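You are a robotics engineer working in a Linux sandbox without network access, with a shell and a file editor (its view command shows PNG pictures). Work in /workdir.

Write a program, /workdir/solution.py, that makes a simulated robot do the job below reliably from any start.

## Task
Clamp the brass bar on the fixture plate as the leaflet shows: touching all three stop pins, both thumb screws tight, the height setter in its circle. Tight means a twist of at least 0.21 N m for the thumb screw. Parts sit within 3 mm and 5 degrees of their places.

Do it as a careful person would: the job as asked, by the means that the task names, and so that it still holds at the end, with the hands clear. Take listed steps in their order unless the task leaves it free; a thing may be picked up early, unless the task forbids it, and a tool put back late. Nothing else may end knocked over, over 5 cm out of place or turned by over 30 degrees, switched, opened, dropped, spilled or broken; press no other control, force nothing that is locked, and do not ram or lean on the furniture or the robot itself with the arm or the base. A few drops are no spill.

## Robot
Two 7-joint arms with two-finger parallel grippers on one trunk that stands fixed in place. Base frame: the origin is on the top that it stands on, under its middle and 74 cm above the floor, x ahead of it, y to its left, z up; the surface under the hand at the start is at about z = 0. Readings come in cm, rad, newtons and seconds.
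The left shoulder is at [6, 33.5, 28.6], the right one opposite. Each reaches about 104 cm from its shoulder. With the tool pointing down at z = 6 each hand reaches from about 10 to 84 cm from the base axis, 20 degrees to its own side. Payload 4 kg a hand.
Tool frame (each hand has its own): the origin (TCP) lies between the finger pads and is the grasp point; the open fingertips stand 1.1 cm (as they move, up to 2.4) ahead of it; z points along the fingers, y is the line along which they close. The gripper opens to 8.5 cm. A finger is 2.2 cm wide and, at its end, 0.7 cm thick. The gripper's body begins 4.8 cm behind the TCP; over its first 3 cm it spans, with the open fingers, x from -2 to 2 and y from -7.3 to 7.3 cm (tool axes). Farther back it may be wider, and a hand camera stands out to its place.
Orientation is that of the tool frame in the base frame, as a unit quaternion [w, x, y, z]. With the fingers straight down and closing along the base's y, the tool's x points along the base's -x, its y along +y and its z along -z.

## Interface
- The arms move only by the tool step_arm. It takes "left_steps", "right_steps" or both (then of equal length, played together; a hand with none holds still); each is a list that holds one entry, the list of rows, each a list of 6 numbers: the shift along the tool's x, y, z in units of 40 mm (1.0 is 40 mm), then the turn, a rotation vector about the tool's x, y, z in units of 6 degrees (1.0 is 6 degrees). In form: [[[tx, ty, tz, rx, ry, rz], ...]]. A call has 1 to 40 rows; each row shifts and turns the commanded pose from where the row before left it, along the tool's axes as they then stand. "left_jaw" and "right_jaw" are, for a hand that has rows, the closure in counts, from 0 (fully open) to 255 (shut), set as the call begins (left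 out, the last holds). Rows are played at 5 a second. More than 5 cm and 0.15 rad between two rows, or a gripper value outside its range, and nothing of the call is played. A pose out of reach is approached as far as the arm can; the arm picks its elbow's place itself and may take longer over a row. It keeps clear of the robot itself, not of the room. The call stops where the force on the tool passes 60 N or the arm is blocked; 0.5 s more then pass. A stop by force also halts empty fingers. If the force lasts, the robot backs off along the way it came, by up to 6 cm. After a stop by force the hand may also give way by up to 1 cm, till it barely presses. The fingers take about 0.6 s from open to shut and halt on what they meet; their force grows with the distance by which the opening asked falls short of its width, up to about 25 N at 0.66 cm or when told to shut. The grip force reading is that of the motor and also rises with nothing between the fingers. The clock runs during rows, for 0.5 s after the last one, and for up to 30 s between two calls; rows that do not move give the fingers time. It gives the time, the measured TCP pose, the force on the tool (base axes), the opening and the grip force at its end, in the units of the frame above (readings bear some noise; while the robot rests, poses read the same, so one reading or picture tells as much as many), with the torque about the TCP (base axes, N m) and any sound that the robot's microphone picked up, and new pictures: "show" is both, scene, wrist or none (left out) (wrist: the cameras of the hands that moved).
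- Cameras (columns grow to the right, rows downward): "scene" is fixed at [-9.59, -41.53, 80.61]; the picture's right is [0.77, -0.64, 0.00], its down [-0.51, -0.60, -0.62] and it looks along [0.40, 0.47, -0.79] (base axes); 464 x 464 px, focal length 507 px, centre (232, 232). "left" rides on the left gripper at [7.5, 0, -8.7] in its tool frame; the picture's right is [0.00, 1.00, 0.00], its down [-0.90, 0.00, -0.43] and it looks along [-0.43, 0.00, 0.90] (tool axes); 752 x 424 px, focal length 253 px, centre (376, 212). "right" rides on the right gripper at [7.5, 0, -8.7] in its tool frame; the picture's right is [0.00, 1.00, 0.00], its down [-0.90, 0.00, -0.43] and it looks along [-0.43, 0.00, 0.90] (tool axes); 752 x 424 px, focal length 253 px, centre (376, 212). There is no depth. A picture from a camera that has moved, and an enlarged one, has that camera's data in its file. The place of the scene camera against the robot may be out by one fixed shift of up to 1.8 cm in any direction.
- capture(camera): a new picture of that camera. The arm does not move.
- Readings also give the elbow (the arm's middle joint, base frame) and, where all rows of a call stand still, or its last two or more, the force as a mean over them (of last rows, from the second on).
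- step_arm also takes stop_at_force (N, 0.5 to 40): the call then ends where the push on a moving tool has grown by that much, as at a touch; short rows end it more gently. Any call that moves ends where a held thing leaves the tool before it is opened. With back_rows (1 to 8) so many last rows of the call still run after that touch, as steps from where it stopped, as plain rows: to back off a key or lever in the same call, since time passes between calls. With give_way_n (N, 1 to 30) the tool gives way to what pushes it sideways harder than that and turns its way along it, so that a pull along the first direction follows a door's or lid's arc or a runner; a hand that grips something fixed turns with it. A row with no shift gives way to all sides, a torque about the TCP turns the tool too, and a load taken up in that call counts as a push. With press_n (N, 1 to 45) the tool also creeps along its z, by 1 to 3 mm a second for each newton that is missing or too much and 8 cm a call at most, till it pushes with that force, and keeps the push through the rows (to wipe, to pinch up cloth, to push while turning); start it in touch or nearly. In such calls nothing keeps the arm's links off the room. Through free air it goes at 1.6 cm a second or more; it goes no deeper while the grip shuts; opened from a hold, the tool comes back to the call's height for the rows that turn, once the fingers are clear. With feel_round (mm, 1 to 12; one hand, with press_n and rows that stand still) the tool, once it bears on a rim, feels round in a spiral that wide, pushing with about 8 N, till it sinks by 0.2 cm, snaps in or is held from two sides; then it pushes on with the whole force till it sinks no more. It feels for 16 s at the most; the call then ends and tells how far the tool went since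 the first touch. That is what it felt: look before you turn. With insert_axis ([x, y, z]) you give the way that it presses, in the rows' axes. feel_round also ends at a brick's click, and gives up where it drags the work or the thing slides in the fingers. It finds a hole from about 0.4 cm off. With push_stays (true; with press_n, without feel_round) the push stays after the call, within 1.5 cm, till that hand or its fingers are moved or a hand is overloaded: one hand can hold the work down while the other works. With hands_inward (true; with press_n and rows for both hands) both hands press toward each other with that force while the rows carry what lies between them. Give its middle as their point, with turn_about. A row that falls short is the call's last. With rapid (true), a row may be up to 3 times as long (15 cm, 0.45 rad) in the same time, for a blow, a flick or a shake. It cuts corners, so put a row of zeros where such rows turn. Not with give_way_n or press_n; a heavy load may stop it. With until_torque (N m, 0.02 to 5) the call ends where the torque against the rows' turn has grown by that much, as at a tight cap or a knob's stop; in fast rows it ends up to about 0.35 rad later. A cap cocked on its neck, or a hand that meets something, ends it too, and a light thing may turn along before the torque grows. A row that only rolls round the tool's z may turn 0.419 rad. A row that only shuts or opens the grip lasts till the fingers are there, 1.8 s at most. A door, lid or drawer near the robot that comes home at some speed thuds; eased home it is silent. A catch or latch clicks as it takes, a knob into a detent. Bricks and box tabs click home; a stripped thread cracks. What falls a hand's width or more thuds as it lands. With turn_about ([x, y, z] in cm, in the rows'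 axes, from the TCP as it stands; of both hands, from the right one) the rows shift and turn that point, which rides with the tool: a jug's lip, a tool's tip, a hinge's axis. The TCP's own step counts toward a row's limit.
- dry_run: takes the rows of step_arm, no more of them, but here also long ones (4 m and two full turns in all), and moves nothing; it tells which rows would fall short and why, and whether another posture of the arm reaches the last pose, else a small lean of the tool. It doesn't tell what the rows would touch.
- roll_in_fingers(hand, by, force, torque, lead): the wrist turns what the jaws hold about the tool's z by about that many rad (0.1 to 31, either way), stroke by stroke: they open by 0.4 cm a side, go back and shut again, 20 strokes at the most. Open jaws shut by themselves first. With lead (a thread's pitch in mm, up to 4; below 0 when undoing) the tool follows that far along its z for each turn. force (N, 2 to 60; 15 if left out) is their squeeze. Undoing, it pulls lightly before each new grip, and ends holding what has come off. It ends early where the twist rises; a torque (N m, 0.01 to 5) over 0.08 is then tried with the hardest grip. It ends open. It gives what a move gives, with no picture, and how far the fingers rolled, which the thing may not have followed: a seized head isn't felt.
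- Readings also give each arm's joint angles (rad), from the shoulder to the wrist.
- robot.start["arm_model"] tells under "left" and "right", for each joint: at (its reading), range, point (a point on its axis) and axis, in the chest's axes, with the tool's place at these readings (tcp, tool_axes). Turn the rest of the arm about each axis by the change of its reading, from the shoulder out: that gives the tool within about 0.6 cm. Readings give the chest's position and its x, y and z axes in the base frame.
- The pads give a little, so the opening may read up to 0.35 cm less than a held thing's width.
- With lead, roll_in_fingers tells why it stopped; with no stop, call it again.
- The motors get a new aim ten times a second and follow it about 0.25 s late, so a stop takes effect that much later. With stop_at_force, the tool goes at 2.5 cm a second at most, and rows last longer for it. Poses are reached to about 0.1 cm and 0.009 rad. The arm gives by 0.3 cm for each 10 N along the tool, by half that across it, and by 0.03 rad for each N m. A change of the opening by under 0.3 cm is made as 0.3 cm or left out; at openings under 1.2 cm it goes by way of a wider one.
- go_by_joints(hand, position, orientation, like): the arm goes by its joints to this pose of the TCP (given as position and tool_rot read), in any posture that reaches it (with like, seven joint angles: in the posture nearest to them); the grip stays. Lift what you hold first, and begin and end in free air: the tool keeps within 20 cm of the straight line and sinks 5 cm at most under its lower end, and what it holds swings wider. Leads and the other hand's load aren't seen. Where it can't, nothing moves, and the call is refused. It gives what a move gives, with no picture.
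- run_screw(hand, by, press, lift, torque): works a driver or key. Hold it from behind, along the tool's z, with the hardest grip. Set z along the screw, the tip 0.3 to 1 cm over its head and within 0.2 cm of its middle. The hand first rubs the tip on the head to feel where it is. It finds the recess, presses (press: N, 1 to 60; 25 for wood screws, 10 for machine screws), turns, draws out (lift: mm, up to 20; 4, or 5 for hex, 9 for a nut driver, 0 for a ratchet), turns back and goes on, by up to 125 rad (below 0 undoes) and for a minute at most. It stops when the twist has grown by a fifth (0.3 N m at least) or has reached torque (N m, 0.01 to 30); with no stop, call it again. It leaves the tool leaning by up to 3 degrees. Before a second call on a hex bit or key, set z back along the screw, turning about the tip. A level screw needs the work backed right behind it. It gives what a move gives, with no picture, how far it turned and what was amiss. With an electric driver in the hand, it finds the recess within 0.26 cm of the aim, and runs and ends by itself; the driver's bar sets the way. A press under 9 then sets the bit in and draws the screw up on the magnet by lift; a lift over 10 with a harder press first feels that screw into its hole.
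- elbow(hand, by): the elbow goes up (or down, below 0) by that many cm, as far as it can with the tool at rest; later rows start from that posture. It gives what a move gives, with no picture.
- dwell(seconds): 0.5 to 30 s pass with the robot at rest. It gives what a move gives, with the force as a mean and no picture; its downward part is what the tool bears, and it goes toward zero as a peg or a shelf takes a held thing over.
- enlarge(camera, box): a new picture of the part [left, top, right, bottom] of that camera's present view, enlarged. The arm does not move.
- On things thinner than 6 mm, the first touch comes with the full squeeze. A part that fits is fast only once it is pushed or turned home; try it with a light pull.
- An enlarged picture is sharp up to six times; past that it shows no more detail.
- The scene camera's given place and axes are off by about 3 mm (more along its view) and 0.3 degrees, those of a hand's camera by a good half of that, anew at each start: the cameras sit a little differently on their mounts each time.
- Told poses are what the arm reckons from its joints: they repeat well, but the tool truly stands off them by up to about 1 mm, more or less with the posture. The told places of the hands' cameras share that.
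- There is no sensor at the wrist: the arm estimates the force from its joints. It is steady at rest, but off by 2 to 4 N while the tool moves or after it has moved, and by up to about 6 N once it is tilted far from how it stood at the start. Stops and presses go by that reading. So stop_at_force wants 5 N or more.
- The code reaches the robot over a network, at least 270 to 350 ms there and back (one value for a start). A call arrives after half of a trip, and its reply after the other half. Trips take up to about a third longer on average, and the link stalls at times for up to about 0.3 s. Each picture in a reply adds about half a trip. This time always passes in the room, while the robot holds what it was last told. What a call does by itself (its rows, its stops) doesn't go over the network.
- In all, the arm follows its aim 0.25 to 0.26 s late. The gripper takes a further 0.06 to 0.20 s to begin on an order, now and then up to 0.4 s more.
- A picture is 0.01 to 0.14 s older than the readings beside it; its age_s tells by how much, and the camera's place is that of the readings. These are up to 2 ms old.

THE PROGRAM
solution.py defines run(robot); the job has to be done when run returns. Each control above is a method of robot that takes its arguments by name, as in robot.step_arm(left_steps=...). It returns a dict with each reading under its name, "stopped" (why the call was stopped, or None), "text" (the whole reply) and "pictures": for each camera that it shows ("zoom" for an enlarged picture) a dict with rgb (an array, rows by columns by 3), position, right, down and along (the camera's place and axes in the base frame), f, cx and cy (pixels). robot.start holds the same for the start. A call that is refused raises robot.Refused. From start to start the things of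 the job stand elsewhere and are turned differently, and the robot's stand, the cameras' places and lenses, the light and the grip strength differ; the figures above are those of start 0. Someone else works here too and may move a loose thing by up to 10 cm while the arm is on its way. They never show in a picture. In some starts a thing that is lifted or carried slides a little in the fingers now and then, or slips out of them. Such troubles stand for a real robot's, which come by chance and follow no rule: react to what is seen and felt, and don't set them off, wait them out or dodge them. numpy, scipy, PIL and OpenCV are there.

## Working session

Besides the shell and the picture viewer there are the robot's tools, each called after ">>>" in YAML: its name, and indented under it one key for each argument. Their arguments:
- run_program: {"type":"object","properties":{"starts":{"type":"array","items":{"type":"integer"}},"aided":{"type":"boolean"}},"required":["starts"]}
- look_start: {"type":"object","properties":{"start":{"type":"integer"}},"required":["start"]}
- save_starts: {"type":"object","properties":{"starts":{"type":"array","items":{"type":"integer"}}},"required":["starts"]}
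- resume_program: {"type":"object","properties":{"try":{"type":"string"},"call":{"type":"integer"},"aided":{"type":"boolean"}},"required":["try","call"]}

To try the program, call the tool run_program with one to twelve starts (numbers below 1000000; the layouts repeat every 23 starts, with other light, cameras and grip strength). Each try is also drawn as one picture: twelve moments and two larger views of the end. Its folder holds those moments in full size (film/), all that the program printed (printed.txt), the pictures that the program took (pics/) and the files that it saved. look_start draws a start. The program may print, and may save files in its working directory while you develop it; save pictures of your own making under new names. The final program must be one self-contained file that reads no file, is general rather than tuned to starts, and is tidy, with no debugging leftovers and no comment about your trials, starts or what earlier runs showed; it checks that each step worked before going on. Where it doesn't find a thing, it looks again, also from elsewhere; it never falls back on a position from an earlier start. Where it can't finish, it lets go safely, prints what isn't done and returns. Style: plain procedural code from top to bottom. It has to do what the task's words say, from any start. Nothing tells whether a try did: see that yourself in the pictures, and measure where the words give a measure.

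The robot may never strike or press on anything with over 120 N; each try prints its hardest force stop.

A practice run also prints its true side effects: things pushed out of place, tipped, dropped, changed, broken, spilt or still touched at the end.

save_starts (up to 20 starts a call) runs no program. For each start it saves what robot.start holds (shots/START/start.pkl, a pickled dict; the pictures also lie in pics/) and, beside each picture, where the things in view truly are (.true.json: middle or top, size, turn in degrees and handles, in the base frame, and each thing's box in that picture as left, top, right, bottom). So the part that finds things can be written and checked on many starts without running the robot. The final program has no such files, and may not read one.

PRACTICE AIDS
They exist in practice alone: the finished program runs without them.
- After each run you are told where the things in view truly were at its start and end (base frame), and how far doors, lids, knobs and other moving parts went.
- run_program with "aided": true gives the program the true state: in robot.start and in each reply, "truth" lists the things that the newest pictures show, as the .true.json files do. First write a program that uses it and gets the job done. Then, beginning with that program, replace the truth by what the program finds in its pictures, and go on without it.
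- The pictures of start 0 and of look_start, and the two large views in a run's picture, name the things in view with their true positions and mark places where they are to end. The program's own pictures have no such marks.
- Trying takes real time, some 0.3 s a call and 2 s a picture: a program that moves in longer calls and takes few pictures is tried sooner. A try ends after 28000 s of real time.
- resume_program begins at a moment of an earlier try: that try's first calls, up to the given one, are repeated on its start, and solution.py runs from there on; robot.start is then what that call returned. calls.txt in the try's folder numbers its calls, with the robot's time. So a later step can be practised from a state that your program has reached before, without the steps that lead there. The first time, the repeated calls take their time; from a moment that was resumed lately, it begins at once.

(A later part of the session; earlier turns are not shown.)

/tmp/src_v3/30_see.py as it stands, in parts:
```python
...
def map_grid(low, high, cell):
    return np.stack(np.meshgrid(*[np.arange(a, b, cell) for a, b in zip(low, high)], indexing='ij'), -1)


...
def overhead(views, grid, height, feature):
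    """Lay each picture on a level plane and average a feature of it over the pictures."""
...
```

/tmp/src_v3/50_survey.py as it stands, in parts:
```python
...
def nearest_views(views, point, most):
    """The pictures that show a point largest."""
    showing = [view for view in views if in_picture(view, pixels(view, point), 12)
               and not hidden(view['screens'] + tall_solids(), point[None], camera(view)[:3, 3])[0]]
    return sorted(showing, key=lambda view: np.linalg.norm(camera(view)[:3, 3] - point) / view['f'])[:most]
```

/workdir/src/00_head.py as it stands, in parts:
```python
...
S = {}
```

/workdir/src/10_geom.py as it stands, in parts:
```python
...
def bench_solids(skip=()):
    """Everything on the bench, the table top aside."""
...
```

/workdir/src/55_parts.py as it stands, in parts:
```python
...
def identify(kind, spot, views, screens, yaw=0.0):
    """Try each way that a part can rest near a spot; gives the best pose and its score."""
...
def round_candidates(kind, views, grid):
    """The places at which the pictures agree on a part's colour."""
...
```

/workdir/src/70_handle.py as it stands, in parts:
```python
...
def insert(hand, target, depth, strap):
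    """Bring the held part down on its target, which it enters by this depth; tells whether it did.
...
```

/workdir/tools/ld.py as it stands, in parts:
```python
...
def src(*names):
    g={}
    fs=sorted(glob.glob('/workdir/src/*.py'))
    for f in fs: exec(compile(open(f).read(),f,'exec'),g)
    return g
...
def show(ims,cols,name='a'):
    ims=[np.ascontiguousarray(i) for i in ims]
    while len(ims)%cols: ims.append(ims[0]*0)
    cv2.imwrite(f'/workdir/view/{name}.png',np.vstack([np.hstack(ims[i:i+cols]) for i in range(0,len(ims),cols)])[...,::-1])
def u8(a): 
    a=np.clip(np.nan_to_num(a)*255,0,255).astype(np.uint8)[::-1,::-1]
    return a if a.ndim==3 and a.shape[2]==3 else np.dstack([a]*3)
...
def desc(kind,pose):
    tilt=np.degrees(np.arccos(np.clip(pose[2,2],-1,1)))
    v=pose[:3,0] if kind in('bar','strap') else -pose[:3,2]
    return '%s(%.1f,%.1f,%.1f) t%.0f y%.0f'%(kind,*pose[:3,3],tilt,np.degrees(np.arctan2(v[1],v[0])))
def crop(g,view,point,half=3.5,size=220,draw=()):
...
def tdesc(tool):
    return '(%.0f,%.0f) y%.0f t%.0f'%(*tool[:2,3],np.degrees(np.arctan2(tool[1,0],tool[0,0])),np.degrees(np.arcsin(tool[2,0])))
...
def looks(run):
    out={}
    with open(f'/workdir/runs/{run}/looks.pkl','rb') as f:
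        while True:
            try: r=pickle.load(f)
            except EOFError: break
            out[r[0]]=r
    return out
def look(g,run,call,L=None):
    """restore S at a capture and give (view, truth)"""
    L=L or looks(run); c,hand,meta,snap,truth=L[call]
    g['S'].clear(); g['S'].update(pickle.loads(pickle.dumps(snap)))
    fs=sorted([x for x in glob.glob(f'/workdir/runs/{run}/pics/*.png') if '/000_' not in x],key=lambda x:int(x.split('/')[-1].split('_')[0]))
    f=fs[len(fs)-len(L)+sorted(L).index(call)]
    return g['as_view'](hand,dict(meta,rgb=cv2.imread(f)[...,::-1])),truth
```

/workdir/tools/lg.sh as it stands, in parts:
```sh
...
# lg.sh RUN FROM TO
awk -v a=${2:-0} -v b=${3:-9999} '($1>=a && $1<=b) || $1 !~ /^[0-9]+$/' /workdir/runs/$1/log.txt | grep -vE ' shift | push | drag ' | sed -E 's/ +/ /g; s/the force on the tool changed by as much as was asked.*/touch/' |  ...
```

>>> run_program:
  starts: [70,71,72,73,74,75,76,77,78,79,80,81]
  aided: true

```text
start 70: the program ran to its end; ended at 1387 s after 500 calls; force stops 0; side effects: none; picture: runs/028_start70/film.png
truly, at the start (base frame, cm): stop pin middle [17.0, 11.5, 1.8], turned 163.0 degrees; rest button middle [19.1, 4.9, 1.1], turned -20.0 degrees; stop pin middle [42.3, 13.9, 1.8], turned -101.0 degrees; rest button middle [46.6, 9.7, 1.1], turned -127.0 degrees; stop pin middle [20.4, 14.8, 1.8], turned 28.0 degrees; brass bar middle [7.8, -19.3, 0.6], turned 147.0 degrees; clamp strap middle [39.5, -44.2, 0.6], turned -102.0 degrees; heel post middle [47.4, 15.1, 2.1], turned 139.0 degrees; clamp strap middle [25.0, -20.0, 0.6], turned 173.0 degrees; height setter middle [41.5, -10.6, 1.0], turned -142.0 degrees; thumb screw middle [39.3, -21.6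, 1.6], turned -44.0 degrees; thumb screw middle [28.2, -27.9, 1.6], turned -112.0 degrees; clamping leaflet middle [61.5, 1.3, 13.3], turned -92.0 degrees; speed knob middle [39.5, 58.5, 0.9], turned -90.0 degrees
truly, at the end (base frame, cm): stop pin middle [34.2, 2.0, 2.3], turned 161.0 degrees; stop pin middle [29.5, 4.6, 2.3], turned -146.0 degrees; stop pin middle [34.2, -4.0, 2.3], turned 45.0 degrees; brass bar middle [31.1, -0.9, 3.6], turned -90.0 degrees; heel post middle [31.0, -12.0, 2.9], turned 34.0 degrees; clamp strap middle [31.0, 6.9, 4.8], turned 90.0 degrees; heel post middle [31.0, 10.0, 2.9], turned -176.0 degrees; clamp strap middle [31.0, -8.9, 4.8], turned -90.0 degrees; height setter middle [31.1, -0.9, 5.2], turned -172.0 degrees; thumb screw middle [31.0, 6.6, 4.5], turned 50.0 degrees; thumb screw middle [31.0, -8.6, 4.5], turned 0.0 degrees
Done.

start 71: the program ran to its end; ended at 1264 s after 456 calls; force stops 0; side effects: none; picture: runs/028_start71/film.png
truly, at the start (base frame, cm): rest button middle [43.4, -0.7, 1.1], turned 74.0 degrees; stop pin middle [45.7, 20.0, 1.8], turned -165.0 degrees; rest button middle [40.7, 2.9, 1.1], turned -16.0 degrees; stop pin middle [20.8, 2.7, 1.8], turned 19.0 degrees; rest button middle [44.9, 23.3, 1.1], turned 23.0 degrees; stop pin middle [26.3, -15.1, 1.8], turned 33.0 degrees; brass bar middle [26.1, -45.7, 0.6], turned 14.0 degrees; heel post middle [41.8, 9.2, 2.1], turned -100.0 degrees; clamp strap middle [26.3, -34.2, 0.6], turned 42.0 degrees; heel post middle [37.1, 38.3, 2.1], turned 148.0 degrees; clamp strap middle [14.7, -9.9, 0.6], turned 136.0 degrees; height setter middle [55.9, -15.4, 1.0], turned 175.0 degrees; thumb screw middle [32.6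, -21.8, 1.6], turned 146.0 degrees; thumb screw middle [38.2, -40.1, 1.6], turned 132.0 degrees; clamping leaflet middle [58.5, 10.0, 13.3], turned -90.0 degrees
truly, at the end (base frame, cm): stop pin middle [34.2, -4.0, 2.3], turned 151.0 degrees; stop pin middle [34.1, 2.0, 2.3], turned 102.0 degrees; stop pin middle [29.5, 4.7, 2.3], turned 113.0 degrees; brass bar middle [31.1, -0.9, 3.6], turned 90.0 degrees; clamp strap middle [31.0, 6.9, 4.8], turned 90.0 degrees; heel post middle [31.0, -12.0, 2.9], turned 12.0 degrees; clamp strap middle [31.0, -8.9, 4.8], turned -90.0 degrees; height setter middle [31.0, -0.9, 5.2], turned -50.0 degrees; thumb screw middle [31.0, -8.6, 4.5], turned -125.0 degrees; thumb screw middle [31.0, 6.6, 4.5], turned -153.0 degrees; speed knob middle [39.5, 58.5, 0.9], turned -90.0 degrees; cover middle [29.0, 61.5, 0.8], turned -90.0 degrees; fan middle [39.5, 67.0, 1.4], turned -90.0 degrees
Done.

start 72: the program ran to its end; ended at 1350 s after 471 calls; force stops 0; side effects: none; picture: runs/028_start72/film.png
truly, at the start (base frame, cm): rest button middle [42.8, 16.4, 1.1], turned -124.0 degrees; stop pin middle [20.3, 10.8, 1.8], turned 101.0 degrees; rest button middle [20.1, 41.6, 1.1], turned -176.0 degrees; stop pin middle [42.9, 46.7, 1.8], turned -136.0 degrees; rest button middle [9.7, 26.3, 1.1], turned 60.0 degrees; stop pin middle [37.5, 25.4, 1.8], turned 146.0 degrees; brass bar middle [13.4, 9.3, 0.6], turned -78.0 degrees; heel post middle [21.5, 24.4, 2.1], turned 85.0 degrees; clamp strap middle [54.9, -16.1, 0.6], turned 0.0 degrees; heel post middle [42.4, 40.6, 2.1], turned -59.0 degrees; clamp strap middle [42.0, -12.2, 0.6], turned 174.0 degrees; height setter middle [16.2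, -7.6, 1.0], turned -179.0 degrees; thumb screw middle [31.2, -12.8, 1.6], turned -64.0 degrees; thumb screw middle [14.7, -16.7, 1.6], turned -40.0 degrees; clamping leaflet middle [59.2, 11.7, 13.3], turned -90.0 degrees; speed knob middle [39.5, 68.5, 0.9], turned -90.0 degrees
truly, at the end (base frame, cm): stop pin middle [34.2, 12.0, 2.3], turned 87.0 degrees; rest button middle [29.7, 12.2, 1.9], turned -132.0 degrees; stop pin middle [34.1, 6.0, 2.3], turned -122.0 degrees; rest button middle [31.0, 5.5, 1.9], turned 135.0 degrees; stop pin middle [29.5, 14.7, 2.3], turned 43.0 degrees; brass bar middle [31.1, 9.1, 3.6], turned -90.0 degrees; heel post middle [31.0, 20.0, 2.9], turned 69.0 degrees; clamp strap middle [31.0, 16.9, 4.8], turned 90.0 degrees; heel post middle [31.0, -2.0, 2.9], turned -58.0 degrees; clamp strap middle [31.0, 1.1, 4.8], turned -90.0 degrees; height setter middle [31.0, 9.1, 5.2], turned -104.0 degrees; thumb screw middle [31.0, 1.4, 4.5], turned -111.0 degrees; thumb screw middle [31.0, 16.6, 4.5], turned 40.0 degrees; speed knob middle [39.5, 68.5, 0.9], turned -90.0 degrees; cover middle [29.0, 71.5, 0.8], turned -90.0 degrees; fan middle [39.5, 77.0, 1.4], turned -90.0 degrees
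Done.

start 73: the program ran to its end; ended at 1288 s after 466 calls; force stops 0; side effects: none; picture: runs/028_start73/film.png
truly, at the start (base frame, cm): rest button middle [19.3, 9.5, 1.1], turned -41.0 degrees; stop pin middle [21.6, 27.9, 1.8], turned -57.0 degrees; rest button middle [46.4, 18.3, 1.1], turned 72.0 degrees; stop pin middle [22.0, 40.0, 1.8], turned 97.0 degrees; rest button middle [47.0, 24.0, 1.1], turned -78.0 degrees; stop pin middle [26.4, 15.6, 1.8], turned 169.0 degrees; brass bar middle [16.7, -27.0, 0.6], turned 91.0 degrees; heel post middle [33.1, 18.8, 3.1], turned -61.0 degrees; clamp strap middle [44.3, 5.9, 0.6], turned 72.0 degrees; heel post middle [21.5, 23.7, 2.1], turned 21.0 degrees; clamp strap middle [40.4, -44.1, 0.6], turned 117.0 degrees; height setter middle [41.3, -24.8, 1.0], turned 116.0 degrees; thumb screw middle [23.0, -41.7, 1.6], turned -73.0 degrees; thumb screw middle [40.4, -13.0, 1.1], turned 13.0 degrees; clamping leaflet middle [59.6, -4.6, 13.3], turned -91.0 degrees
truly, at the end (base frame, cm): rest button middle [32.3, 2.2, 1.9], turned -71.0 degrees; stop pin middle [34.1, 2.0, 2.3], turned -147.0 degrees; stop pin middle [29.5, 4.7, 2.3], turned 46.0 degrees; stop pin middle [34.2, -4.0, 2.3], turned -180.0 degrees; brass bar middle [31.0, -0.9, 3.6], turned 90.0 degrees; heel post middle [31.0, 10.0, 2.9], turned -61.0 degrees; clamp strap middle [31.0, -9.0, 4.8], turned -89.0 degrees; heel post middle [31.0, -12.0, 2.9], turned -54.0 degrees; clamp strap middle [31.0, 6.9, 4.8], turned 90.0 degrees; height setter middle [31.0, -1.0, 5.2], turned 131.0 degrees; thumb screw middle [31.0, -8.6, 4.5], turned 41.0 degrees; thumb screw middle [31.0, 6.6, 4.5], turned 11.0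 degrees; speed knob middle [39.5, 58.5, 0.9], turned -90.0 degrees; cover middle [29.0, 61.5, 0.8], turned -90.0 degrees; fan middle [39.5, 67.0, 1.4], turned -90.0 degrees
Done.

start 74: the program ran to its end; ended at 1280 s after 468 calls; force stops 0; side effects: none; picture: runs/028_start74/film.png
truly, at the start (base frame, cm): rest button middle [26.7, 43.2, 1.1], turned -134.0 degrees; stop pin middle [25.0, 47.1, 1.8], turned -137.0 degrees; rest button middle [18.9, 16.0, 1.1], turned -128.0 degrees; stop pin middle [40.3, 44.5, 0.6], turned 0.0 degrees; rest button middle [44.8, 34.6, 1.1], turned 24.0 degrees; stop pin middle [45.3, 27.8, 1.8], turned 50.0 degrees; brass bar middle [42.4, -35.8, 0.6], turned -164.0 degrees; heel post middle [43.8, 19.3, 2.1], turned 67.0 degrees; clamp strap middle [51.6, -21.6, 0.6], turned 162.0 degrees; heel post middle [43.7, 15.3, 2.1], turned 58.0 degrees; clamp strap middle [31.8, -12.6, 0.6], turned -91.0 degrees; height setter middle [25.8, -24.5, 1.0], turned -40.0 degrees; thumb screw middle [16.1, -26.9, 1.6], turned 79.0 degrees; thumb screw middle [42.7, 9.3, 1.6], turned -39.0 degrees; clamping leaflet middle [59.0, 11.8, 13.3], turned -88.0 degrees
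truly, at the end (base frame, cm): rest button middle [31.0, 5.5, 1.9], turned -119.0 degrees; stop pin middle [34.1, 6.0, 2.3], turned -124.0 degrees; rest button middle [32.3, 12.2, 1.9], turned -158.0 degrees; stop pin middle [29.5, 14.6, 2.3], turned 124.0 degrees; stop pin middle [34.2, 12.0, 2.3], turned 93.0 degrees; brass bar middle [31.1, 9.1, 3.6], turned -90.0 degrees; heel post middle [31.0, -2.0, 2.9], turned 113.0 degrees; clamp strap middle [31.0, 16.9, 4.8], turned 89.0 degrees; clamp strap middle [30.9, 1.1, 4.8], turned -89.0 degrees; height setter middle [31.1, 9.0, 5.2], turned 36.0 degrees; thumb screw middle [31.0, 1.4, 4.5], turned 24.0 degrees; thumb screw middle [31.0, 16.6, 4.5], turned 39.0 degrees; speed knob middle [39.5, 68.5, 0.9], turned -90.0 degrees; cover middle [29.0, 71.5, 0.8], turned -90.0 degrees; fan middle [39.5, 77.0, 1.4], turned -90.0 degrees
Done.

start 75: the program ran to its end; ended at 1323 s after 513 calls; force stops 0; side effects: none; picture: runs/028_start75/film.png
truly, at the start (base frame, cm): rest button middle [16.0, 5.3, 1.1], turned 169.0 degrees; stop pin middle [48.3, 23.4, 1.8], turned 90.0 degrees; stop pin middle [57.2, 23.1, 1.8], turned -28.0 degrees; stop pin middle [41.7, 17.8, 1.8], turned 61.0 degrees; brass bar middle [29.5, -22.7, 0.6], turned -89.0 degrees; heel post middle [34.4, 35.8, 2.1], turned 55.0 degrees; clamp strap middle [38.3, -25.6, 0.6], turned -112.0 degrees; heel post middle [12.7, 21.2, 2.1], turned -166.0 degrees; clamp strap middle [17.1, -4.3, 0.6], turned 147.0 degrees; height setter middle [11.2, -26.2, 1.0], turned 19.0 degrees; thumb screw middle [5.3, -18.2, 1.6], turned -7.0 degrees; thumb screw middle [40.2, -42.3, 1.6], turned -171.0 degrees; clamping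 leaflet middle [56.1, -6.5, 13.3], turned -92.0 degrees; speed knob middle [39.5, 58.5, 0.9], turned -90.0 degrees
truly, at the end (base frame, cm): stop pin middle [34.2, 2.0, 2.3], turned 15.0 degrees; stop pin middle [34.2, -4.0, 2.3], turned -150.0 degrees; rest button middle [29.7, 2.2, 1.9], turned -130.0 degrees; stop pin middle [29.5, 4.7, 2.3], turned -45.0 degrees; brass bar middle [31.1, -0.9, 3.6], turned -90.0 degrees; heel post middle [31.0, 10.0, 2.9], turned 55.0 degrees; clamp strap middle [31.0, 7.0, 4.8], turned 90.0 degrees; heel post middle [31.0, -12.0, 2.9], turned 120.0 degrees; clamp strap middle [31.0, -8.9, 4.8], turned -90.0 degrees; height setter middle [11.2, -26.2, 1.0], turned 19.0 degrees; thumb screw middle [31.0, -8.6, 5.0], turned 83.0 degrees; thumb screw middle [40.2, -42.3, 1.6], turned -171.0 degrees; speed knob middle [39.5, 58.5, 0.9], turned -90.0 degrees; cover middle [29.0, 61.5, 0.8], turned -90.0 degrees; fan middle [39.5, 67.0, 1.4], turned -90.0 degrees
Not done: 1 x screw not fitted; 1 x setter not fitted; the thumb screws are not tightened.

start 76: the program ran to its end; ended at 1282 s after 478 calls; force stops 0; side effects: none; picture: runs/028_start76/film.png
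truly, at the start (base frame, cm): rest button middle [45.7, 16.4, 1.1], turned 110.0 degrees; stop pin middle [5.1, 9.4, 1.8], turned 60.0 degrees; rest button middle [14.7, 9.8, 1.1], turned 143.0 degrees; stop pin middle [21.8, 8.5, 0.6], turned -66.0 degrees; rest button middle [20.4, -0.6, 1.1], turned -111.0 degrees; stop pin middle [50.1, 25.9, 1.8], turned 167.0 degrees; brass bar middle [30.1, -52.8, 0.6], turned -3.0 degrees; heel post middle [33.6, 4.5, 2.1], turned 36.0 degrees; clamp strap middle [27.4, -29.2, 0.6], turned -17.0 degrees; heel post middle [12.3, 19.3, 2.1], turned 116.0 degrees; clamp strap middle [44.8, -31.5, 0.6], turned 59.0 degrees; height setter middle [14.3, -36.3, 1.0], turned -40.0 degrees; thumb screw middle [47.8, -44.6, 1.6], turned -37.0 degrees; thumb screw middle [37.6, -35.8, 1.6], turned -95.0 degrees; clamping leaflet middle [61.5, -10.2, 13.3], turned -86.0 degrees
truly, at the end (base frame, cm): stop pin middle [34.2, -14.0, 2.3], turned 45.0 degrees; rest button middle [31.0, -14.5, 1.9], turned 98.0 degrees; stop pin middle [29.5, -5.4, 2.3], turned 123.0 degrees; rest button middle [32.3, -7.8, 1.9], turned -141.0 degrees; stop pin middle [34.1, -8.0, 2.3], turned 166.0 degrees; brass bar middle [31.1, -10.9, 3.6], turned 90.0 degrees; heel post middle [31.0, -22.0, 2.9], turned 21.0 degrees; clamp strap middle [31.0, -3.1, 4.8], turned 90.0 degrees; heel post middle [31.0, 0.0, 2.9], turned 101.0 degrees; clamp strap middle [31.0, -18.9, 4.8], turned -90.0 degrees; height setter middle [31.0, -11.0, 5.2], turned -115.0 degrees; thumb screw middle [31.0, -3.4, 4.5], turned -112.0 degrees; thumb screw middle [31.0, -18.6, 4.5], turned 29.0 degrees; cover middle [29.0, 51.5, 0.8], turned -90.0 degrees; speed knob middle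 [39.5, 48.5, 0.9], turned -90.0 degrees; fan middle [39.5, 57.0, 1.4], turned -90.0 degrees
Done.

start 77: the program ran to its end; ended at 1774 s after 649 calls; force stops 0; side effects: none; picture: runs/028_start77/film.png
truly, at the start (base frame, cm): rest button middle [9.4, 17.7, 1.1], turned -45.0 degrees; rest button middle [13.7, -2.0, 1.1], turned -177.0 degrees; stop pin middle [47.1, 15.1, 1.8], turned 150.0 degrees; rest button middle [19.0, -12.1, 1.1], turned 119.0 degrees; stop pin middle [16.6, 24.6, 1.8], turned 172.0 degrees; brass bar middle [22.7, -46.3, 0.6], turned -79.0 degrees; heel post middle [49.2, 0.9, 2.1], turned 155.0 degrees; clamp strap middle [48.3, -49.9, 0.6], turned -82.0 degrees; heel post middle [49.2, 10.7, 2.1], turned -30.0 degrees; clamp strap middle [42.3, -24.6, 0.6], turned -122.0 degrees; height setter middle [12.3, -10.1, 1.0], turned 112.0 degrees; thumb screw middle [17.1, -33.1, 1.6], turned -73.0 degrees; thumb screw middle [32.4, -32.4, 1.6], turned 13.0 degrees; clamping leaflet middle [62.2, -16.3, 13.3], turned -91.0 degrees
truly, at the end (base frame, cm): stop pin middle [29.5, -5.3, 2.3], turned 132.0 degrees; stop pin middle [34.2, -8.0, 2.3], turned 30.0 degrees; stop pin middle [34.2, -14.0, 2.3], turned -180.0 degrees; brass bar middle [31.1, -10.9, 3.6], turned -90.0 degrees; heel post middle [31.0, -22.0, 2.9], turned 145.0 degrees; clamp strap middle [31.0, -18.8, 4.8], turned -90.0 degrees; clamp strap middle [31.0, -3.1, 4.8], turned 91.0 degrees; height setter middle [31.0, -11.0, 5.2], turned 172.0 degrees; thumb screw middle [31.0, -3.4, 4.5], turned 30.0 degrees; thumb screw middle [31.0, -18.6, 4.5], turned 23.0 degrees; cover middle [29.0, 51.5, 0.8], turned -90.0 degrees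; speed knob middle [39.5, 48.5, 0.9], turned -90.0 degrees
Done.

start 78: the program ran to its end; ended at 1407 s after 528 calls; force stops 0; side effects: none; picture: runs/028_start78/film.png
truly, at the start (base frame, cm): rest button middle [27.5, 5.3, 1.1], turned -118.0 degrees; stop pin middle [41.6, 15.3, 1.8], turned 89.0 degrees; rest button middle [37.5, -10.0, 1.1], turned -62.0 degrees; stop pin middle [34.0, 1.9, 1.8], turned -130.0 degrees; rest button middle [31.4, -18.8, 1.1], turned 168.0 degrees; stop pin middle [9.2, -19.2, 1.8], turned 48.0 degrees; brass bar middle [17.7, -30.8, 0.6], turned -172.0 degrees; heel post middle [24.2, -14.0, 2.9], turned 40.0 degrees; heel post middle [23.0, 24.7, 2.1], turned -123.0 degrees; clamp strap middle [34.9, -24.5, 0.6], turned -19.0 degrees; height setter middle [33.5, -50.6, 1.0], turned 30.0 degrees; thumb screw middle [8.6, -13.6, 1.6], turned 5.0 degrees; thumb screw middle [21.7, -53.6, 1.6], turned -46.0 degrees; clamping leaflet middle [52.0, -9.5, 13.3], turned -93.0 degrees
truly, at the end (base frame, cm): rest button middle [21.0, -14.5, 1.9], turned -165.0 degrees; stop pin middle [24.1, -14.0, 2.3], turned 104.0 degrees; stop pin middle [24.2, -8.0, 2.3], turned -176.0 degrees; rest button middle [22.3, -7.8, 1.9], turned -147.0 degrees; stop pin middle [19.5, -5.3, 2.3], turned 90.0 degrees; brass bar middle [21.1, -10.9, 3.6], turned 90.0 degrees; heel post middle [21.0, 0.0, 2.9], turned 32.0 degrees; clamp strap middle [21.1, -3.1, 4.8], turned 90.0 degrees; heel post middle [21.0, -22.0, 2.9], turned 132.0 degrees; clamp strap middle [21.0, -18.9, 4.8], turned -89.0 degrees; height setter middle [21.0, -11.0, 5.2], turned 165.0 degrees; thumb screw middle [21.0, -3.4, 4.5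], turned -3.0 degrees; thumb screw middle [21.0, -18.6, 4.5], turned -60.0 degrees; speed knob middle [29.5, 48.5, 0.9], turned -90.0 degrees; fan middle [29.5, 57.0, 1.4], turned -90.0 degrees; cover middle [19.0, 51.5, 0.8], turned -90.0 degrees
Done.

start 79: the program ran to its end; ended at 1392 s after 509 calls; force stops 0; side effects: none; picture: runs/028_start79/film.png
truly, at the start (base frame, cm): rest button middle [12.5, 15.3, 1.1], turned 157.0 degrees; stop pin middle [39.8, 13.2, 0.6], turned -103.0 degrees; rest button middle [26.7, 43.2, 1.1], turned 30.0 degrees; stop pin middle [40.8, 21.8, 1.8], turned -28.0 degrees; rest button middle [20.3, 2.4, 1.1], turned -159.0 degrees; stop pin middle [44.6, 17.0, 0.6], turned 115.0 degrees; brass bar middle [19.6, -23.0, 0.6], turned -151.0 degrees; heel post middle [32.6, 50.6, 2.1], turned -82.0 degrees; clamp strap middle [17.3, -4.8, 0.6], turned -32.0 degrees; heel post middle [20.4, 18.6, 2.1], turned -2.0 degrees; clamp strap middle [34.1, -32.5, 0.6], turned -156.0 degrees; height setter middle [29.8, -16.7, 1.0], turned 126.0 degrees; thumb screw middle [39.8, -3.3, 1.6], turned -124.0 degrees; thumb screw middle [44.6, -16.4, 1.6], turned -104.0 degrees; clamping leaflet middle [56.7, 11.7, 13.3], turned -91.0 degrees
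truly, at the end (base frame, cm): rest button middle [32.3, 12.2, 1.9], turned 158.0 degrees; stop pin middle [29.5, 14.7, 2.3], turned 136.0 degrees; rest button middle [31.0, 5.5, 1.9], turned 45.0 degrees; stop pin middle [34.2, 12.0, 2.3], turned 45.0 degrees; rest button middle [29.7, 12.2, 1.9], turned -159.0 degrees; stop pin middle [34.1, 6.0, 2.3], turned 67.0 degrees; brass bar middle [31.1, 9.1, 3.6], turned -90.0 degrees; heel post middle [31.0, -2.0, 2.9], turned 159.0 degrees; clamp strap middle [30.9, 1.1, 4.8], turned -89.0 degrees; heel post middle [31.0, 20.0, 2.9], turned -4.0 degrees; clamp strap middle [31.1, 16.8, 4.8], turned 90.0 degrees; height setter middle [31.1, 9.0, 5.2], turned 95.0 degrees; thumb screw middle [31.0, 16.6, 4.5], turned -126.0 degrees; thumb screw middle [31.0, 1.4, 4.5], turned -138.0 degrees; speed knob middle [39.5, 68.5, 0.9], turned -90.0 degrees; cover middle [29.0, 71.5, 0.8], turned -90.0 degrees
Done.

start 80: the program ran to its end; ended at 1181 s after 437 calls; force stops 0; side effects: none; picture: runs/028_start80/film.png
truly, at the start (base frame, cm): rest button middle [38.8, 7.1, 1.1], turned -26.0 degrees; stop pin middle [43.1, 14.1, 1.8], turned 75.0 degrees; rest button middle [3.4, 19.8, 1.1], turned 127.0 degrees; stop pin middle [39.7, 28.0, 1.8], turned 179.0 degrees; rest button middle [14.6, 14.0, 1.1], turned -124.0 degrees; stop pin middle [15.0, 5.9, 1.8], turned -86.0 degrees; brass bar middle [12.6, -22.4, 0.6], turned -97.0 degrees; heel post middle [25.0, 14.8, 2.1], turned 158.0 degrees; clamp strap middle [41.6, -45.0, 0.6], turned -122.0 degrees; heel post middle [10.2, -2.8, 2.1], turned -26.0 degrees; clamp strap middle [41.6, -2.3, 0.6], turned -78.0 degrees; height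 setter middle [38.1, -25.8, 1.0], turned -92.0 degrees; thumb screw middle [15.6, -36.2, 1.6], turned -159.0 degrees; thumb screw middle [21.5, -27.5, 1.6], turned -102.0 degrees; clamping leaflet middle [56.8, -8.7, 13.3], turned -88.0 degrees
truly, at the end (base frame, cm): stop pin middle [29.2, -4.0, 2.3], turned 90.0 degrees; stop pin middle [24.5, 4.6, 2.3], turned -146.0 degrees; stop pin middle [29.2, 2.0, 2.3], turned -68.0 degrees; brass bar middle [26.1, -0.9, 3.6], turned -90.0 degrees; heel post middle [26.0, -12.0, 2.9], turned 159.0 degrees; clamp strap middle [26.0, 6.9, 4.8], turned 90.0 degrees; heel post middle [26.0, 10.0, 2.9], turned 35.0 degrees; clamp strap middle [26.0, -8.8, 4.8], turned -89.0 degrees; height setter middle [26.0, -1.0, 5.2], turned -76.0 degrees; thumb screw middle [26.0, -8.6, 4.5], turned -39.0 degrees; thumb screw middle [26.0, 6.6, 4.5], turned 25.0 degrees
Done.

start 81: the program ran to its end; ended at 1621 s after 568 calls; force stops 0; side effects: none; picture: runs/028_start81/film.png
truly, at the start (base frame, cm): rest button middle [15.4, 24.1, 1.1], turned 26.0 degrees; stop pin middle [17.9, 39.4, 1.8], turned 19.0 degrees; rest button middle [27.8, 44.6, 1.1], turned 82.0 degrees; stop pin middle [39.4, 24.9, 1.8], turned 130.0 degrees; rest button middle [19.4, 14.5, 2.3], turned -52.0 degrees; stop pin middle [38.2, 49.1, 1.8], turned 105.0 degrees; brass bar middle [22.2, -8.2, 0.6], turned -10.0 degrees; heel post middle [17.4, 29.9, 2.1], turned -84.0 degrees; clamp strap middle [44.7, 4.0, 0.6], turned -7.0 degrees; heel post middle [30.5, 24.0, 2.1], turned 73.0 degrees; clamp strap middle [19.8, 13.4, 0.6], turned 111.0 degrees; height setter middle [40.9, -9.8, 1.0], turned -121.0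 degrees; thumb screw middle [38.7, -35.8, 1.6], turned -60.0 degrees; speed knob middle [39.5, 68.5, 0.9], turned -90.0 degrees; clamping leaflet middle [62.0, 17.6, 13.3], turned -92.0 degrees; cover middle [29.0, 71.5, 0.8], turned -90.0 degrees
truly, at the end (base frame, cm): stop pin middle [29.5, 14.6, 2.3], turned -33.0 degrees; stop pin middle [34.1, 6.0, 2.3], turned 145.0 degrees; stop pin middle [34.2, 12.0, 2.3], turned 45.0 degrees; brass bar middle [31.1, 9.1, 3.6], turned -90.0 degrees; heel post middle [31.0, -2.0, 2.9], turned -100.0 degrees; clamp strap middle [31.0, 16.9, 4.8], turned 90.0 degrees; heel post middle [31.0, 20.0, 2.9], turned 74.0 degrees; clamp strap middle [31.0, 1.1, 4.8], turned -90.0 degrees; height setter middle [31.0, 9.1, 5.2], turned -151.0 degrees; thumb screw middle [31.0, 1.4, 4.5], turned 44.0 degrees; thumb screw middle [31.0, 16.6, 4.5], turned -98.0 degrees; cover middle [29.0, 71.5, 0.8], turned -90.0 degrees
Done.
```

```bash
cd /workdir; cat > tools/sum.sh <<'E'
#!/bin/bash
# sum.sh RUNNUMBER
for d in /workdir/runs/$1_start*; do f=$d/log.txt; echo "${d##*start}: mv $(grep -c ' move ' $f) nr $(grep -c 'no route' $f) av $(grep -c avoided $f) lr $(grep -c 'look round' $f) la $(grep -c 'look again' $f) aimS $(grep -c 'aim screw' $f)/$(grep -c 'aim screw 1' $f) feel $(grep -c ' feel ' $f) slip $(grep -c 'left the tool' $f) $(grep 'shift plate' $f | python3 -c "
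import sys,re,numpy as np
a=np.array([[float(x) for x in re.findall(r'-?\d+\.\d+',l.split('plate')[1])] for l in sys.stdin]); n=np.hypot(a[:,0],a[:,1]); print('shift %.2f/%.2f'%(np.median(n),n.max()))") $(grep calibrated $f | grep -o '([-0-9.]*,[-0-9.]*')) set $(grep 'seated setter' $f | tail -1 | grep -o '\[[-0-9. ]*\]' | head -1) gaps $(grep -c gaps $f) $(grep gaps $f | tail -1 | sed 's/.*gaps//') $(grep -c CRASH $f)"; done
E
chmod +x tools/sum.sh; tools/sum.sh 028; awk '/step screw/{f=1} f' runs/028_start75/log.txt | grep -v ' shift ' | sed -E 's/the force on the tool changed by as much as was asked.*/touch/' | cut -c1-250 | head -60; grep "tries screw" runs/028_start75/log.txt | head -1 | cut -c1-400
```

```text
70: mv 21 nr 0 av 3 lr 3 la 0 aimS 4/0 feel 0 slip 2 shift 0.07/0.13 (31.04,-1.00) set [0.04 -0.02 -0.00] gaps 3  [-0.048, -0.046, -0.023] 0
71: mv 18 nr 0 av 2 lr 1 la 0 aimS 4/0 feel 0 slip 0 shift 0.06/0.16 (30.99,-0.98) set [-0.00 0.03 0.00] gaps 3  [-0.059, -0.011, -0.085] 0
72: mv 19 nr 0 av 0 lr 0 la 0 aimS 4/0 feel 0 slip 0 shift 0.06/0.24 (30.94,8.97) set [-0.01 0.13 0.00] gaps 3  [-0.065, -0.023, 0.023] 0
73: mv 17 nr 0 av 0 lr 0 la 0 aimS 5/0 feel 0 slip 0 shift 0.03/0.18 (30.98,-1.02) set [-0.01 -0.03 -0.00] gaps 4  [-0.021, -0.047, -0.046] 0
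74: mv 19 nr 0 av 0 lr 0 la 0 aimS 4/0 feel 0 slip 0 shift 0.03/0.11 (31.01,9.01) set [0.02 -0.08 0.00] gaps 3  [-0.048, -0.021, -0.016] 0
75: mv 17 nr 0 av 2 lr 2 la 3 aimS 2/0 feel 1 slip 0 shift 0.06/0.11 (30.88,-1.03) set  gaps 1  [-0.123, -0.048, -0.083] 0
76: mv 19 nr 0 av 0 lr 0 la 0 aimS 5/0 feel 0 slip 0 shift 0.03/0.10 (30.99,-11.04) set [0.01 -0.02 -0.00] gaps 3  [-0.036, -0.054, -0.006] 0
77: mv 29 nr 0 av 1 lr 6 la 0 aimS 5/0 feel 1 slip 4 shift 0.08/0.23 (30.98,-10.88) set [0.00 0.04 -0.00] gaps 4  [-0.059, -0.064, -0.043] 0
78: mv 23 nr 0 av 6 lr 1 la 0 aimS 4/0 feel 0 slip 0 shift 0.03/0.08 (21.00,-11.02) set [-0.02 -0.05 0.00] gaps 3  [-0.025, -0.025, -0.054] 0
79: mv 21 nr 0 av 2 lr 1 la 0 aimS 6/0 feel 0 slip 0 shift 0.05/0.22 (31.03,8.95) set [0.09 -0.03 -0.00] gaps 3  [-0.056, -0.011, 0.021] 0
80: mv 17 nr 0 av 0 lr 1 la 0 aimS 4/0 feel 0 slip 1 shift 0.13/0.21 (25.95,-1.01) set [-0.02 -0.00 -0.00] gaps 3  [-0.064, -0.066, -0.031] 0
81: mv 21 nr 0 av 1 lr 4 la 1 aimS 4/0 feel 0 slip 2 shift 0.05/0.14 (30.88,9.02) set [-0.05 0.00 -0.00] gaps 5  [-0.05, 0.004, 0.014] 0
 346  788.7 step screw
 346  788.7 avoided left (1.32,-17.67,2.64 t120 y-15)
 352  805.0 inspect screw (5.10,-18.66,1.13 t76 y-15) 2 [[(5.24,-18.21,1.55 t90 y-6) 0.10] [(5.25,-18.21,1.55 t90 y-5) 0.10] [(5.25,-18.21,1.55 t90 y-6) 0.10]] TRUE [5.3, -18.2, 1.6] t90 y-7
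 359  832.3 inspect screw (5.25,-18.21,1.55 t90 y-5) 1 [[(5.38,-18.31,1.55 t90 y-8) 0.20] [(5.39,-18.31,1.55 t90 y-8) 0.20]] TRUE [5.3, -18.2, 1.6] t90 y-7
 359  832.3 move screw right (2.30,-17.87,2.95 t150 y172) (15.50,-3.50,2.95 t150 y-45) False False
 362  840.6 grip True 3.12 [0.06 -0.02 -0.02]
 369  861.0 lower -0.03 [-0.80 1.60 4.70] 3.12
 380  888.5 inspect screw (13.30,-1.30,1.55 t90 y135) 2 [[(13.45,-1.29,1.55 t90 y136) 0.14] [(13.45,-1.30,1.55 t90 y137) 0.21]] TRUE [13.6, -1.3, 1.6] t90 y46
 380  888.5 move screw left (16.12,-3.83,2.71 t130 y137) (30.91,-7.47,8.71 t140 y90) True False
 383  896.7 grip True 3.08 [-0.04 0.03 -0.00]
 387  906.2 REFUSED go_by_joints it found no way there; nothing moved
 389  911.1 watch right (37.14,-22.57,13.51 t157 y0) 7.78
 392  914.5 aim screw 2 [-0.00 0.01 0.00] [-0.01 1.11 -0.00] 0.40 (30.94,-8.64,11.53 t1 y-90) TRUE [30.9, -8.6, 11.6] t1 y83
 395  917.7 aim screw 2 [0.04 -0.02 -0.09] [-0.11 -0.75 0.10] 0.35 (31.01,-8.56,9.31 t0 y-90) TRUE [31.0, -8.6, 9.3] t1 y83
 398  923.6 lower -0.18 [0.20 2.00 0.80] 3.08
 401  928.6 lower 0.00 [0.80 2.80 3.90] 3.08
 404  931.9 seated screw [-0.01 0.05 -0.00] 0.00 0.19 TRUE [31.0, -8.6, 5.0] t0 y83
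 404  931.9 step screw
 404  931.9 look again screw 1
 437 1024.3 tries screw [[(30.95,-8.63,5.04 t0 y0) 0.33]]
 437 1024.3 look again screw 2
 469 1137.9 tries screw [[(30.96,-8.60,5.04 t0 y0) 0.34]]
 469 1137.9 look again screw 3
 469 1137.9 forget screw (27.80,-0.99,3.55 t90 y-85)
 469 1137.9 look round [27.80 -0.99 0.00]
 473 1168.1 tries screw [[(30.96,-8.63,5.04 t0 y0) 0.27]]
 505 1267.6 tries screw [[(30.95,-8.65,5.04 t0 y0) 0.27]]
 511 1311.1 inspect screw (27.36,1.96,5.05 t180 y-180) 2 [[(27.31,2.00,5.05 t180 y-180) 0.03] [(27.68,-0.34,3.55 t90 y-72) 0.06] [(27.66,-2.15,3.13 t76 y-62) 0.07]] TRUE [31.0, -8.6, 5.0] t0 y83
cpu 141
  32   93.8 tries screw [[(5.10,-18.66,1.13 t76 y-15) 0.14] [(31.16,6.77,5.04 t0 y0) 0.06]]
```

```bash
cd /workdir; cat > /tmp/u10.py <<'E'
import sys; sys.path.insert(0,'tools')
from ld import *
g=src(); g['note']=lambda *a:None; globals().update(g)
run='028_start75'; L=looks(run)
P=np.array([40.2,-42.3,1.55])
for lo,hi in ((0,32),(405,437)):
    views=[look(g,run,c,L)[0] for c in sorted(L) if lo<=c<=hi]
    look(g,run,437,L)
    near=nearest_views(views,P,4); print(len(views),len(near),[tdesc(v['tool']) for v in near])
    if lo==0: ims=[]
    ims+=[crop(g,v,P,7,300) for v in near]+[np.zeros((300,300,3),np.uint8)]*(4-len(near))
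    grid=map_grid(*S['bench'],.25); print(S['bench'])
    c=round_candidates('screw',views,grid); print([np.round(x[0],1).tolist() for x in c])
    sc=bench_solids(); p,s=identify('screw',P+[-2.3,-.4,0],views,sc); print(desc('screw',p),s)
    p,s=identify('screw',P-[-2.3,-.4,0],views,sc); print(desc('screw',p),s)
print({k:[(s[0][:3,3].round(),s[1]) for s in v] for k,v in S['fixed'].items()})
show(ims,4)
E
python3 /tmp/u10.py
```

```text
14 4 ['(36,-34) y0 t15', '(32,-35) y-90 t20', '(32,-35) y-150 t25', '(36,-12) y0 t15']
(array([ -5.25, -63.25]), array([73.5       , 55.96248784]))
[[2.8, -18.5, 1.5], [42.0, -41.0, 1.5], [30.0, -15.2, 1.5], [37.2, -30.2, 1.5], [32.2, -12.5, 3.7], [36.0, -12.2, 3.7], [29.0, -12.2, 3.7], [29.2, -9.0, 3.7], [30.9, -8.6, 7.4], [30.9, 6.6, 7.4]]
screw(37.9,-40.3,1.1) t76 y90 8.992591244466958e-07
screw(40.2,-42.3,1.5) t90 y-171 0.12412369800618014
14 4 ['(38,-34) y-0 t15', '(34,-35) y-90 t20', '(34,-35) y-150 t25', '(38,-12) y0 t15']
(array([ -5.25, -63.25]), array([73.5       , 55.96248784]))
[[42.0, -41.0, 1.5], [29.2, -15.2, 1.5], [38.8, -41.5, 1.5], [26.0, -15.2, 1.5], [27.2, -1.2, 3.7], [27.2, 2.0, 3.7], [27.2, -4.5, 3.7], [33.2, -7.5, 3.7], [30.9, -8.6, 7.4], [30.9, 6.6, 7.4]]
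screw(36.6,-44.6,1.5) t90 y-125 1.0054735242825148e-06
screw(40.1,-42.3,1.5) t90 y-172 0.11575233915567164
{'walls': [(array([124.,   0.,   0.]), array([ 50., 300., 300.])), (array([   0., -114.,    0.]), array([300.,  50., 300.]))], 'leaflet': [(array([59., -7., 10.]), array([ 7. , 21.5, 15.5])), (array([56., -7.,  0.]), array([10. , 21.5,  1. ]))], 'plate': [(array([31., -1.,  1.]), array([ 6.5, 13.1,  1. ]))], 'next place': [(array([ 50., 106.,   0.]), array([100.,  50.,   5.])), (array([ 50., 111.,   0.]), array([100.,  50.,  27.]))], 'tray': [(array([33., 24.,  1.]), array([8. , 7.8, 1.1]))], 'rack': [(array([ 37., -34.,   2.]), array([5.3 , 2.25, 2.2 ]))]}
```

View /workdir/view/a.png

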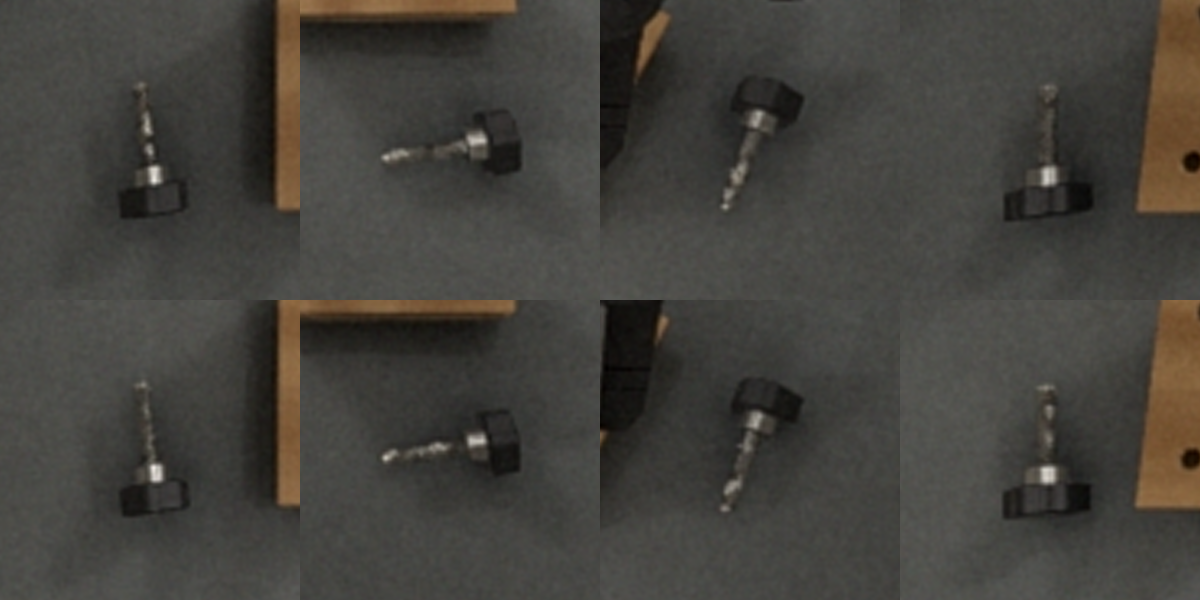

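```bash
cd /workdir; cat > /tmp/u11.py <<'E'
import sys; sys.path.insert(0,'tools')
from ld import *
import time
g=src(); g['note']=lambda *a:None; globals().update(g)
run='028_start75'; L=looks(run)
P=np.array([42.55,-41.9,1.55])
views=[look(g,run,c,L)[0] for c in sorted(L) if c<=32]; sc=bench_solids()
for dx in (-1,-.5,0,.5,1):
    out=[]
    for dy in (-1,-.5,0,.5,1):
        t0=time.time(); p,s=identify('screw',P+[dx,dy,0],views,sc); out.append('%.2f(%.1f)'%(s,np.linalg.norm(p[:3,3]-[40.2,-42.3,1.55])))
    print(dx,out,round(time.time()-t0,1))
p,s=identify('screw',np.array([42,-41,1.5]),views,sc); print(desc('screw',p),s)
grid=map_grid((34,-50),(50,-34),.25); layer=overhead(views,grid,1.5,dark_patches)[0][...,0]
show([cv2.resize(u8(layer),None,fx=6,fy=6,interpolation=cv2.INTER_NEAREST)]+[crop(g,v,P,5,384,[('screw',p)]) for v in nearest_views(views,P,2)],3)
E
python3 /tmp/u11.py
```

```text
Traceback (most recent call last):
  File "/tmp/u11.py", line 11, in <module>
    t0=time.time(); p,s=identify('screw',P+[dx,dy,0],views,sc); out.append('%.2f(%.1f)'%(s,np.linalg.norm(p[:3,3]-[40.2,-42.3,1.55])))
                        ~~~~~~~~^^^^^^^^^^^^^^^^^^^^^^^^^^^^^^
  File "/workdir/src/55_parts.py", line 147, in identify
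    poses += [goal for name, goal in goals() if name == kind == 'screw' and np.linalg.norm(goal[:2, 3] - spot[:2]) < 1]
                                     ~~~~~^^
  File "/workdir/src/60_plan.py", line 254, in goals
    steps += [(kind, frame(hole + height * UP)) for hole in holes_for(kind)]
                                                            ~~~~~~~~~^^^^^^
  File "/workdir/src/55_parts.py", line 231, in holes_for
    return [carried(S['plate'], [x, y, PLATE_TOP / 2]) for x, y, _, colour in RINGS if colour == RING_OF[kind]]
                    ~^^^^^^^^^
KeyError: 'plate'
```

View /workdir/view/a.png

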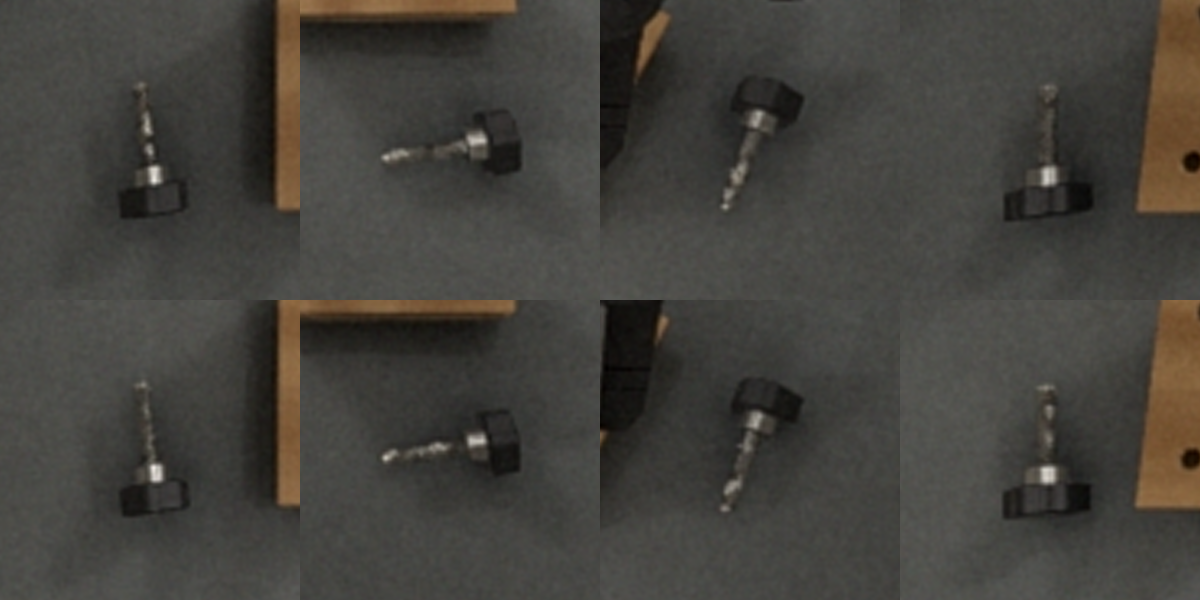

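```bash
cd /workdir; sed -i 's/; sc=bench_solids()$/; look(g,run,437,L); sc=bench_solids()/' /tmp/u11.py; python3 /tmp/u11.py
```

```text
-1 ['0.02(2.1)', '0.12(0.1)', '0.01(2.0)', '0.01(0.9)', '0.01(0.6)'] 0.9
-0.5 ['0.05(0.7)', '0.12(0.1)', '0.12(0.1)', '0.12(0.1)', '0.02(0.5)'] 2.9
0 ['0.06(0.7)', '0.13(0.0)', '0.12(0.0)', '0.10(0.1)', '0.04(0.6)'] 2.6
0.5 ['0.06(0.7)', '0.13(0.0)', '0.10(0.1)', '0.10(0.1)', '0.01(0.9)'] 0.9
1 ['0.06(0.7)', '0.07(0.3)', '0.10(0.0)', '0.01(3.8)', '0.01(3.9)'] 1.0
screw(40.2,-41.9,1.1) t76 y-159 0.0284863104165857
```

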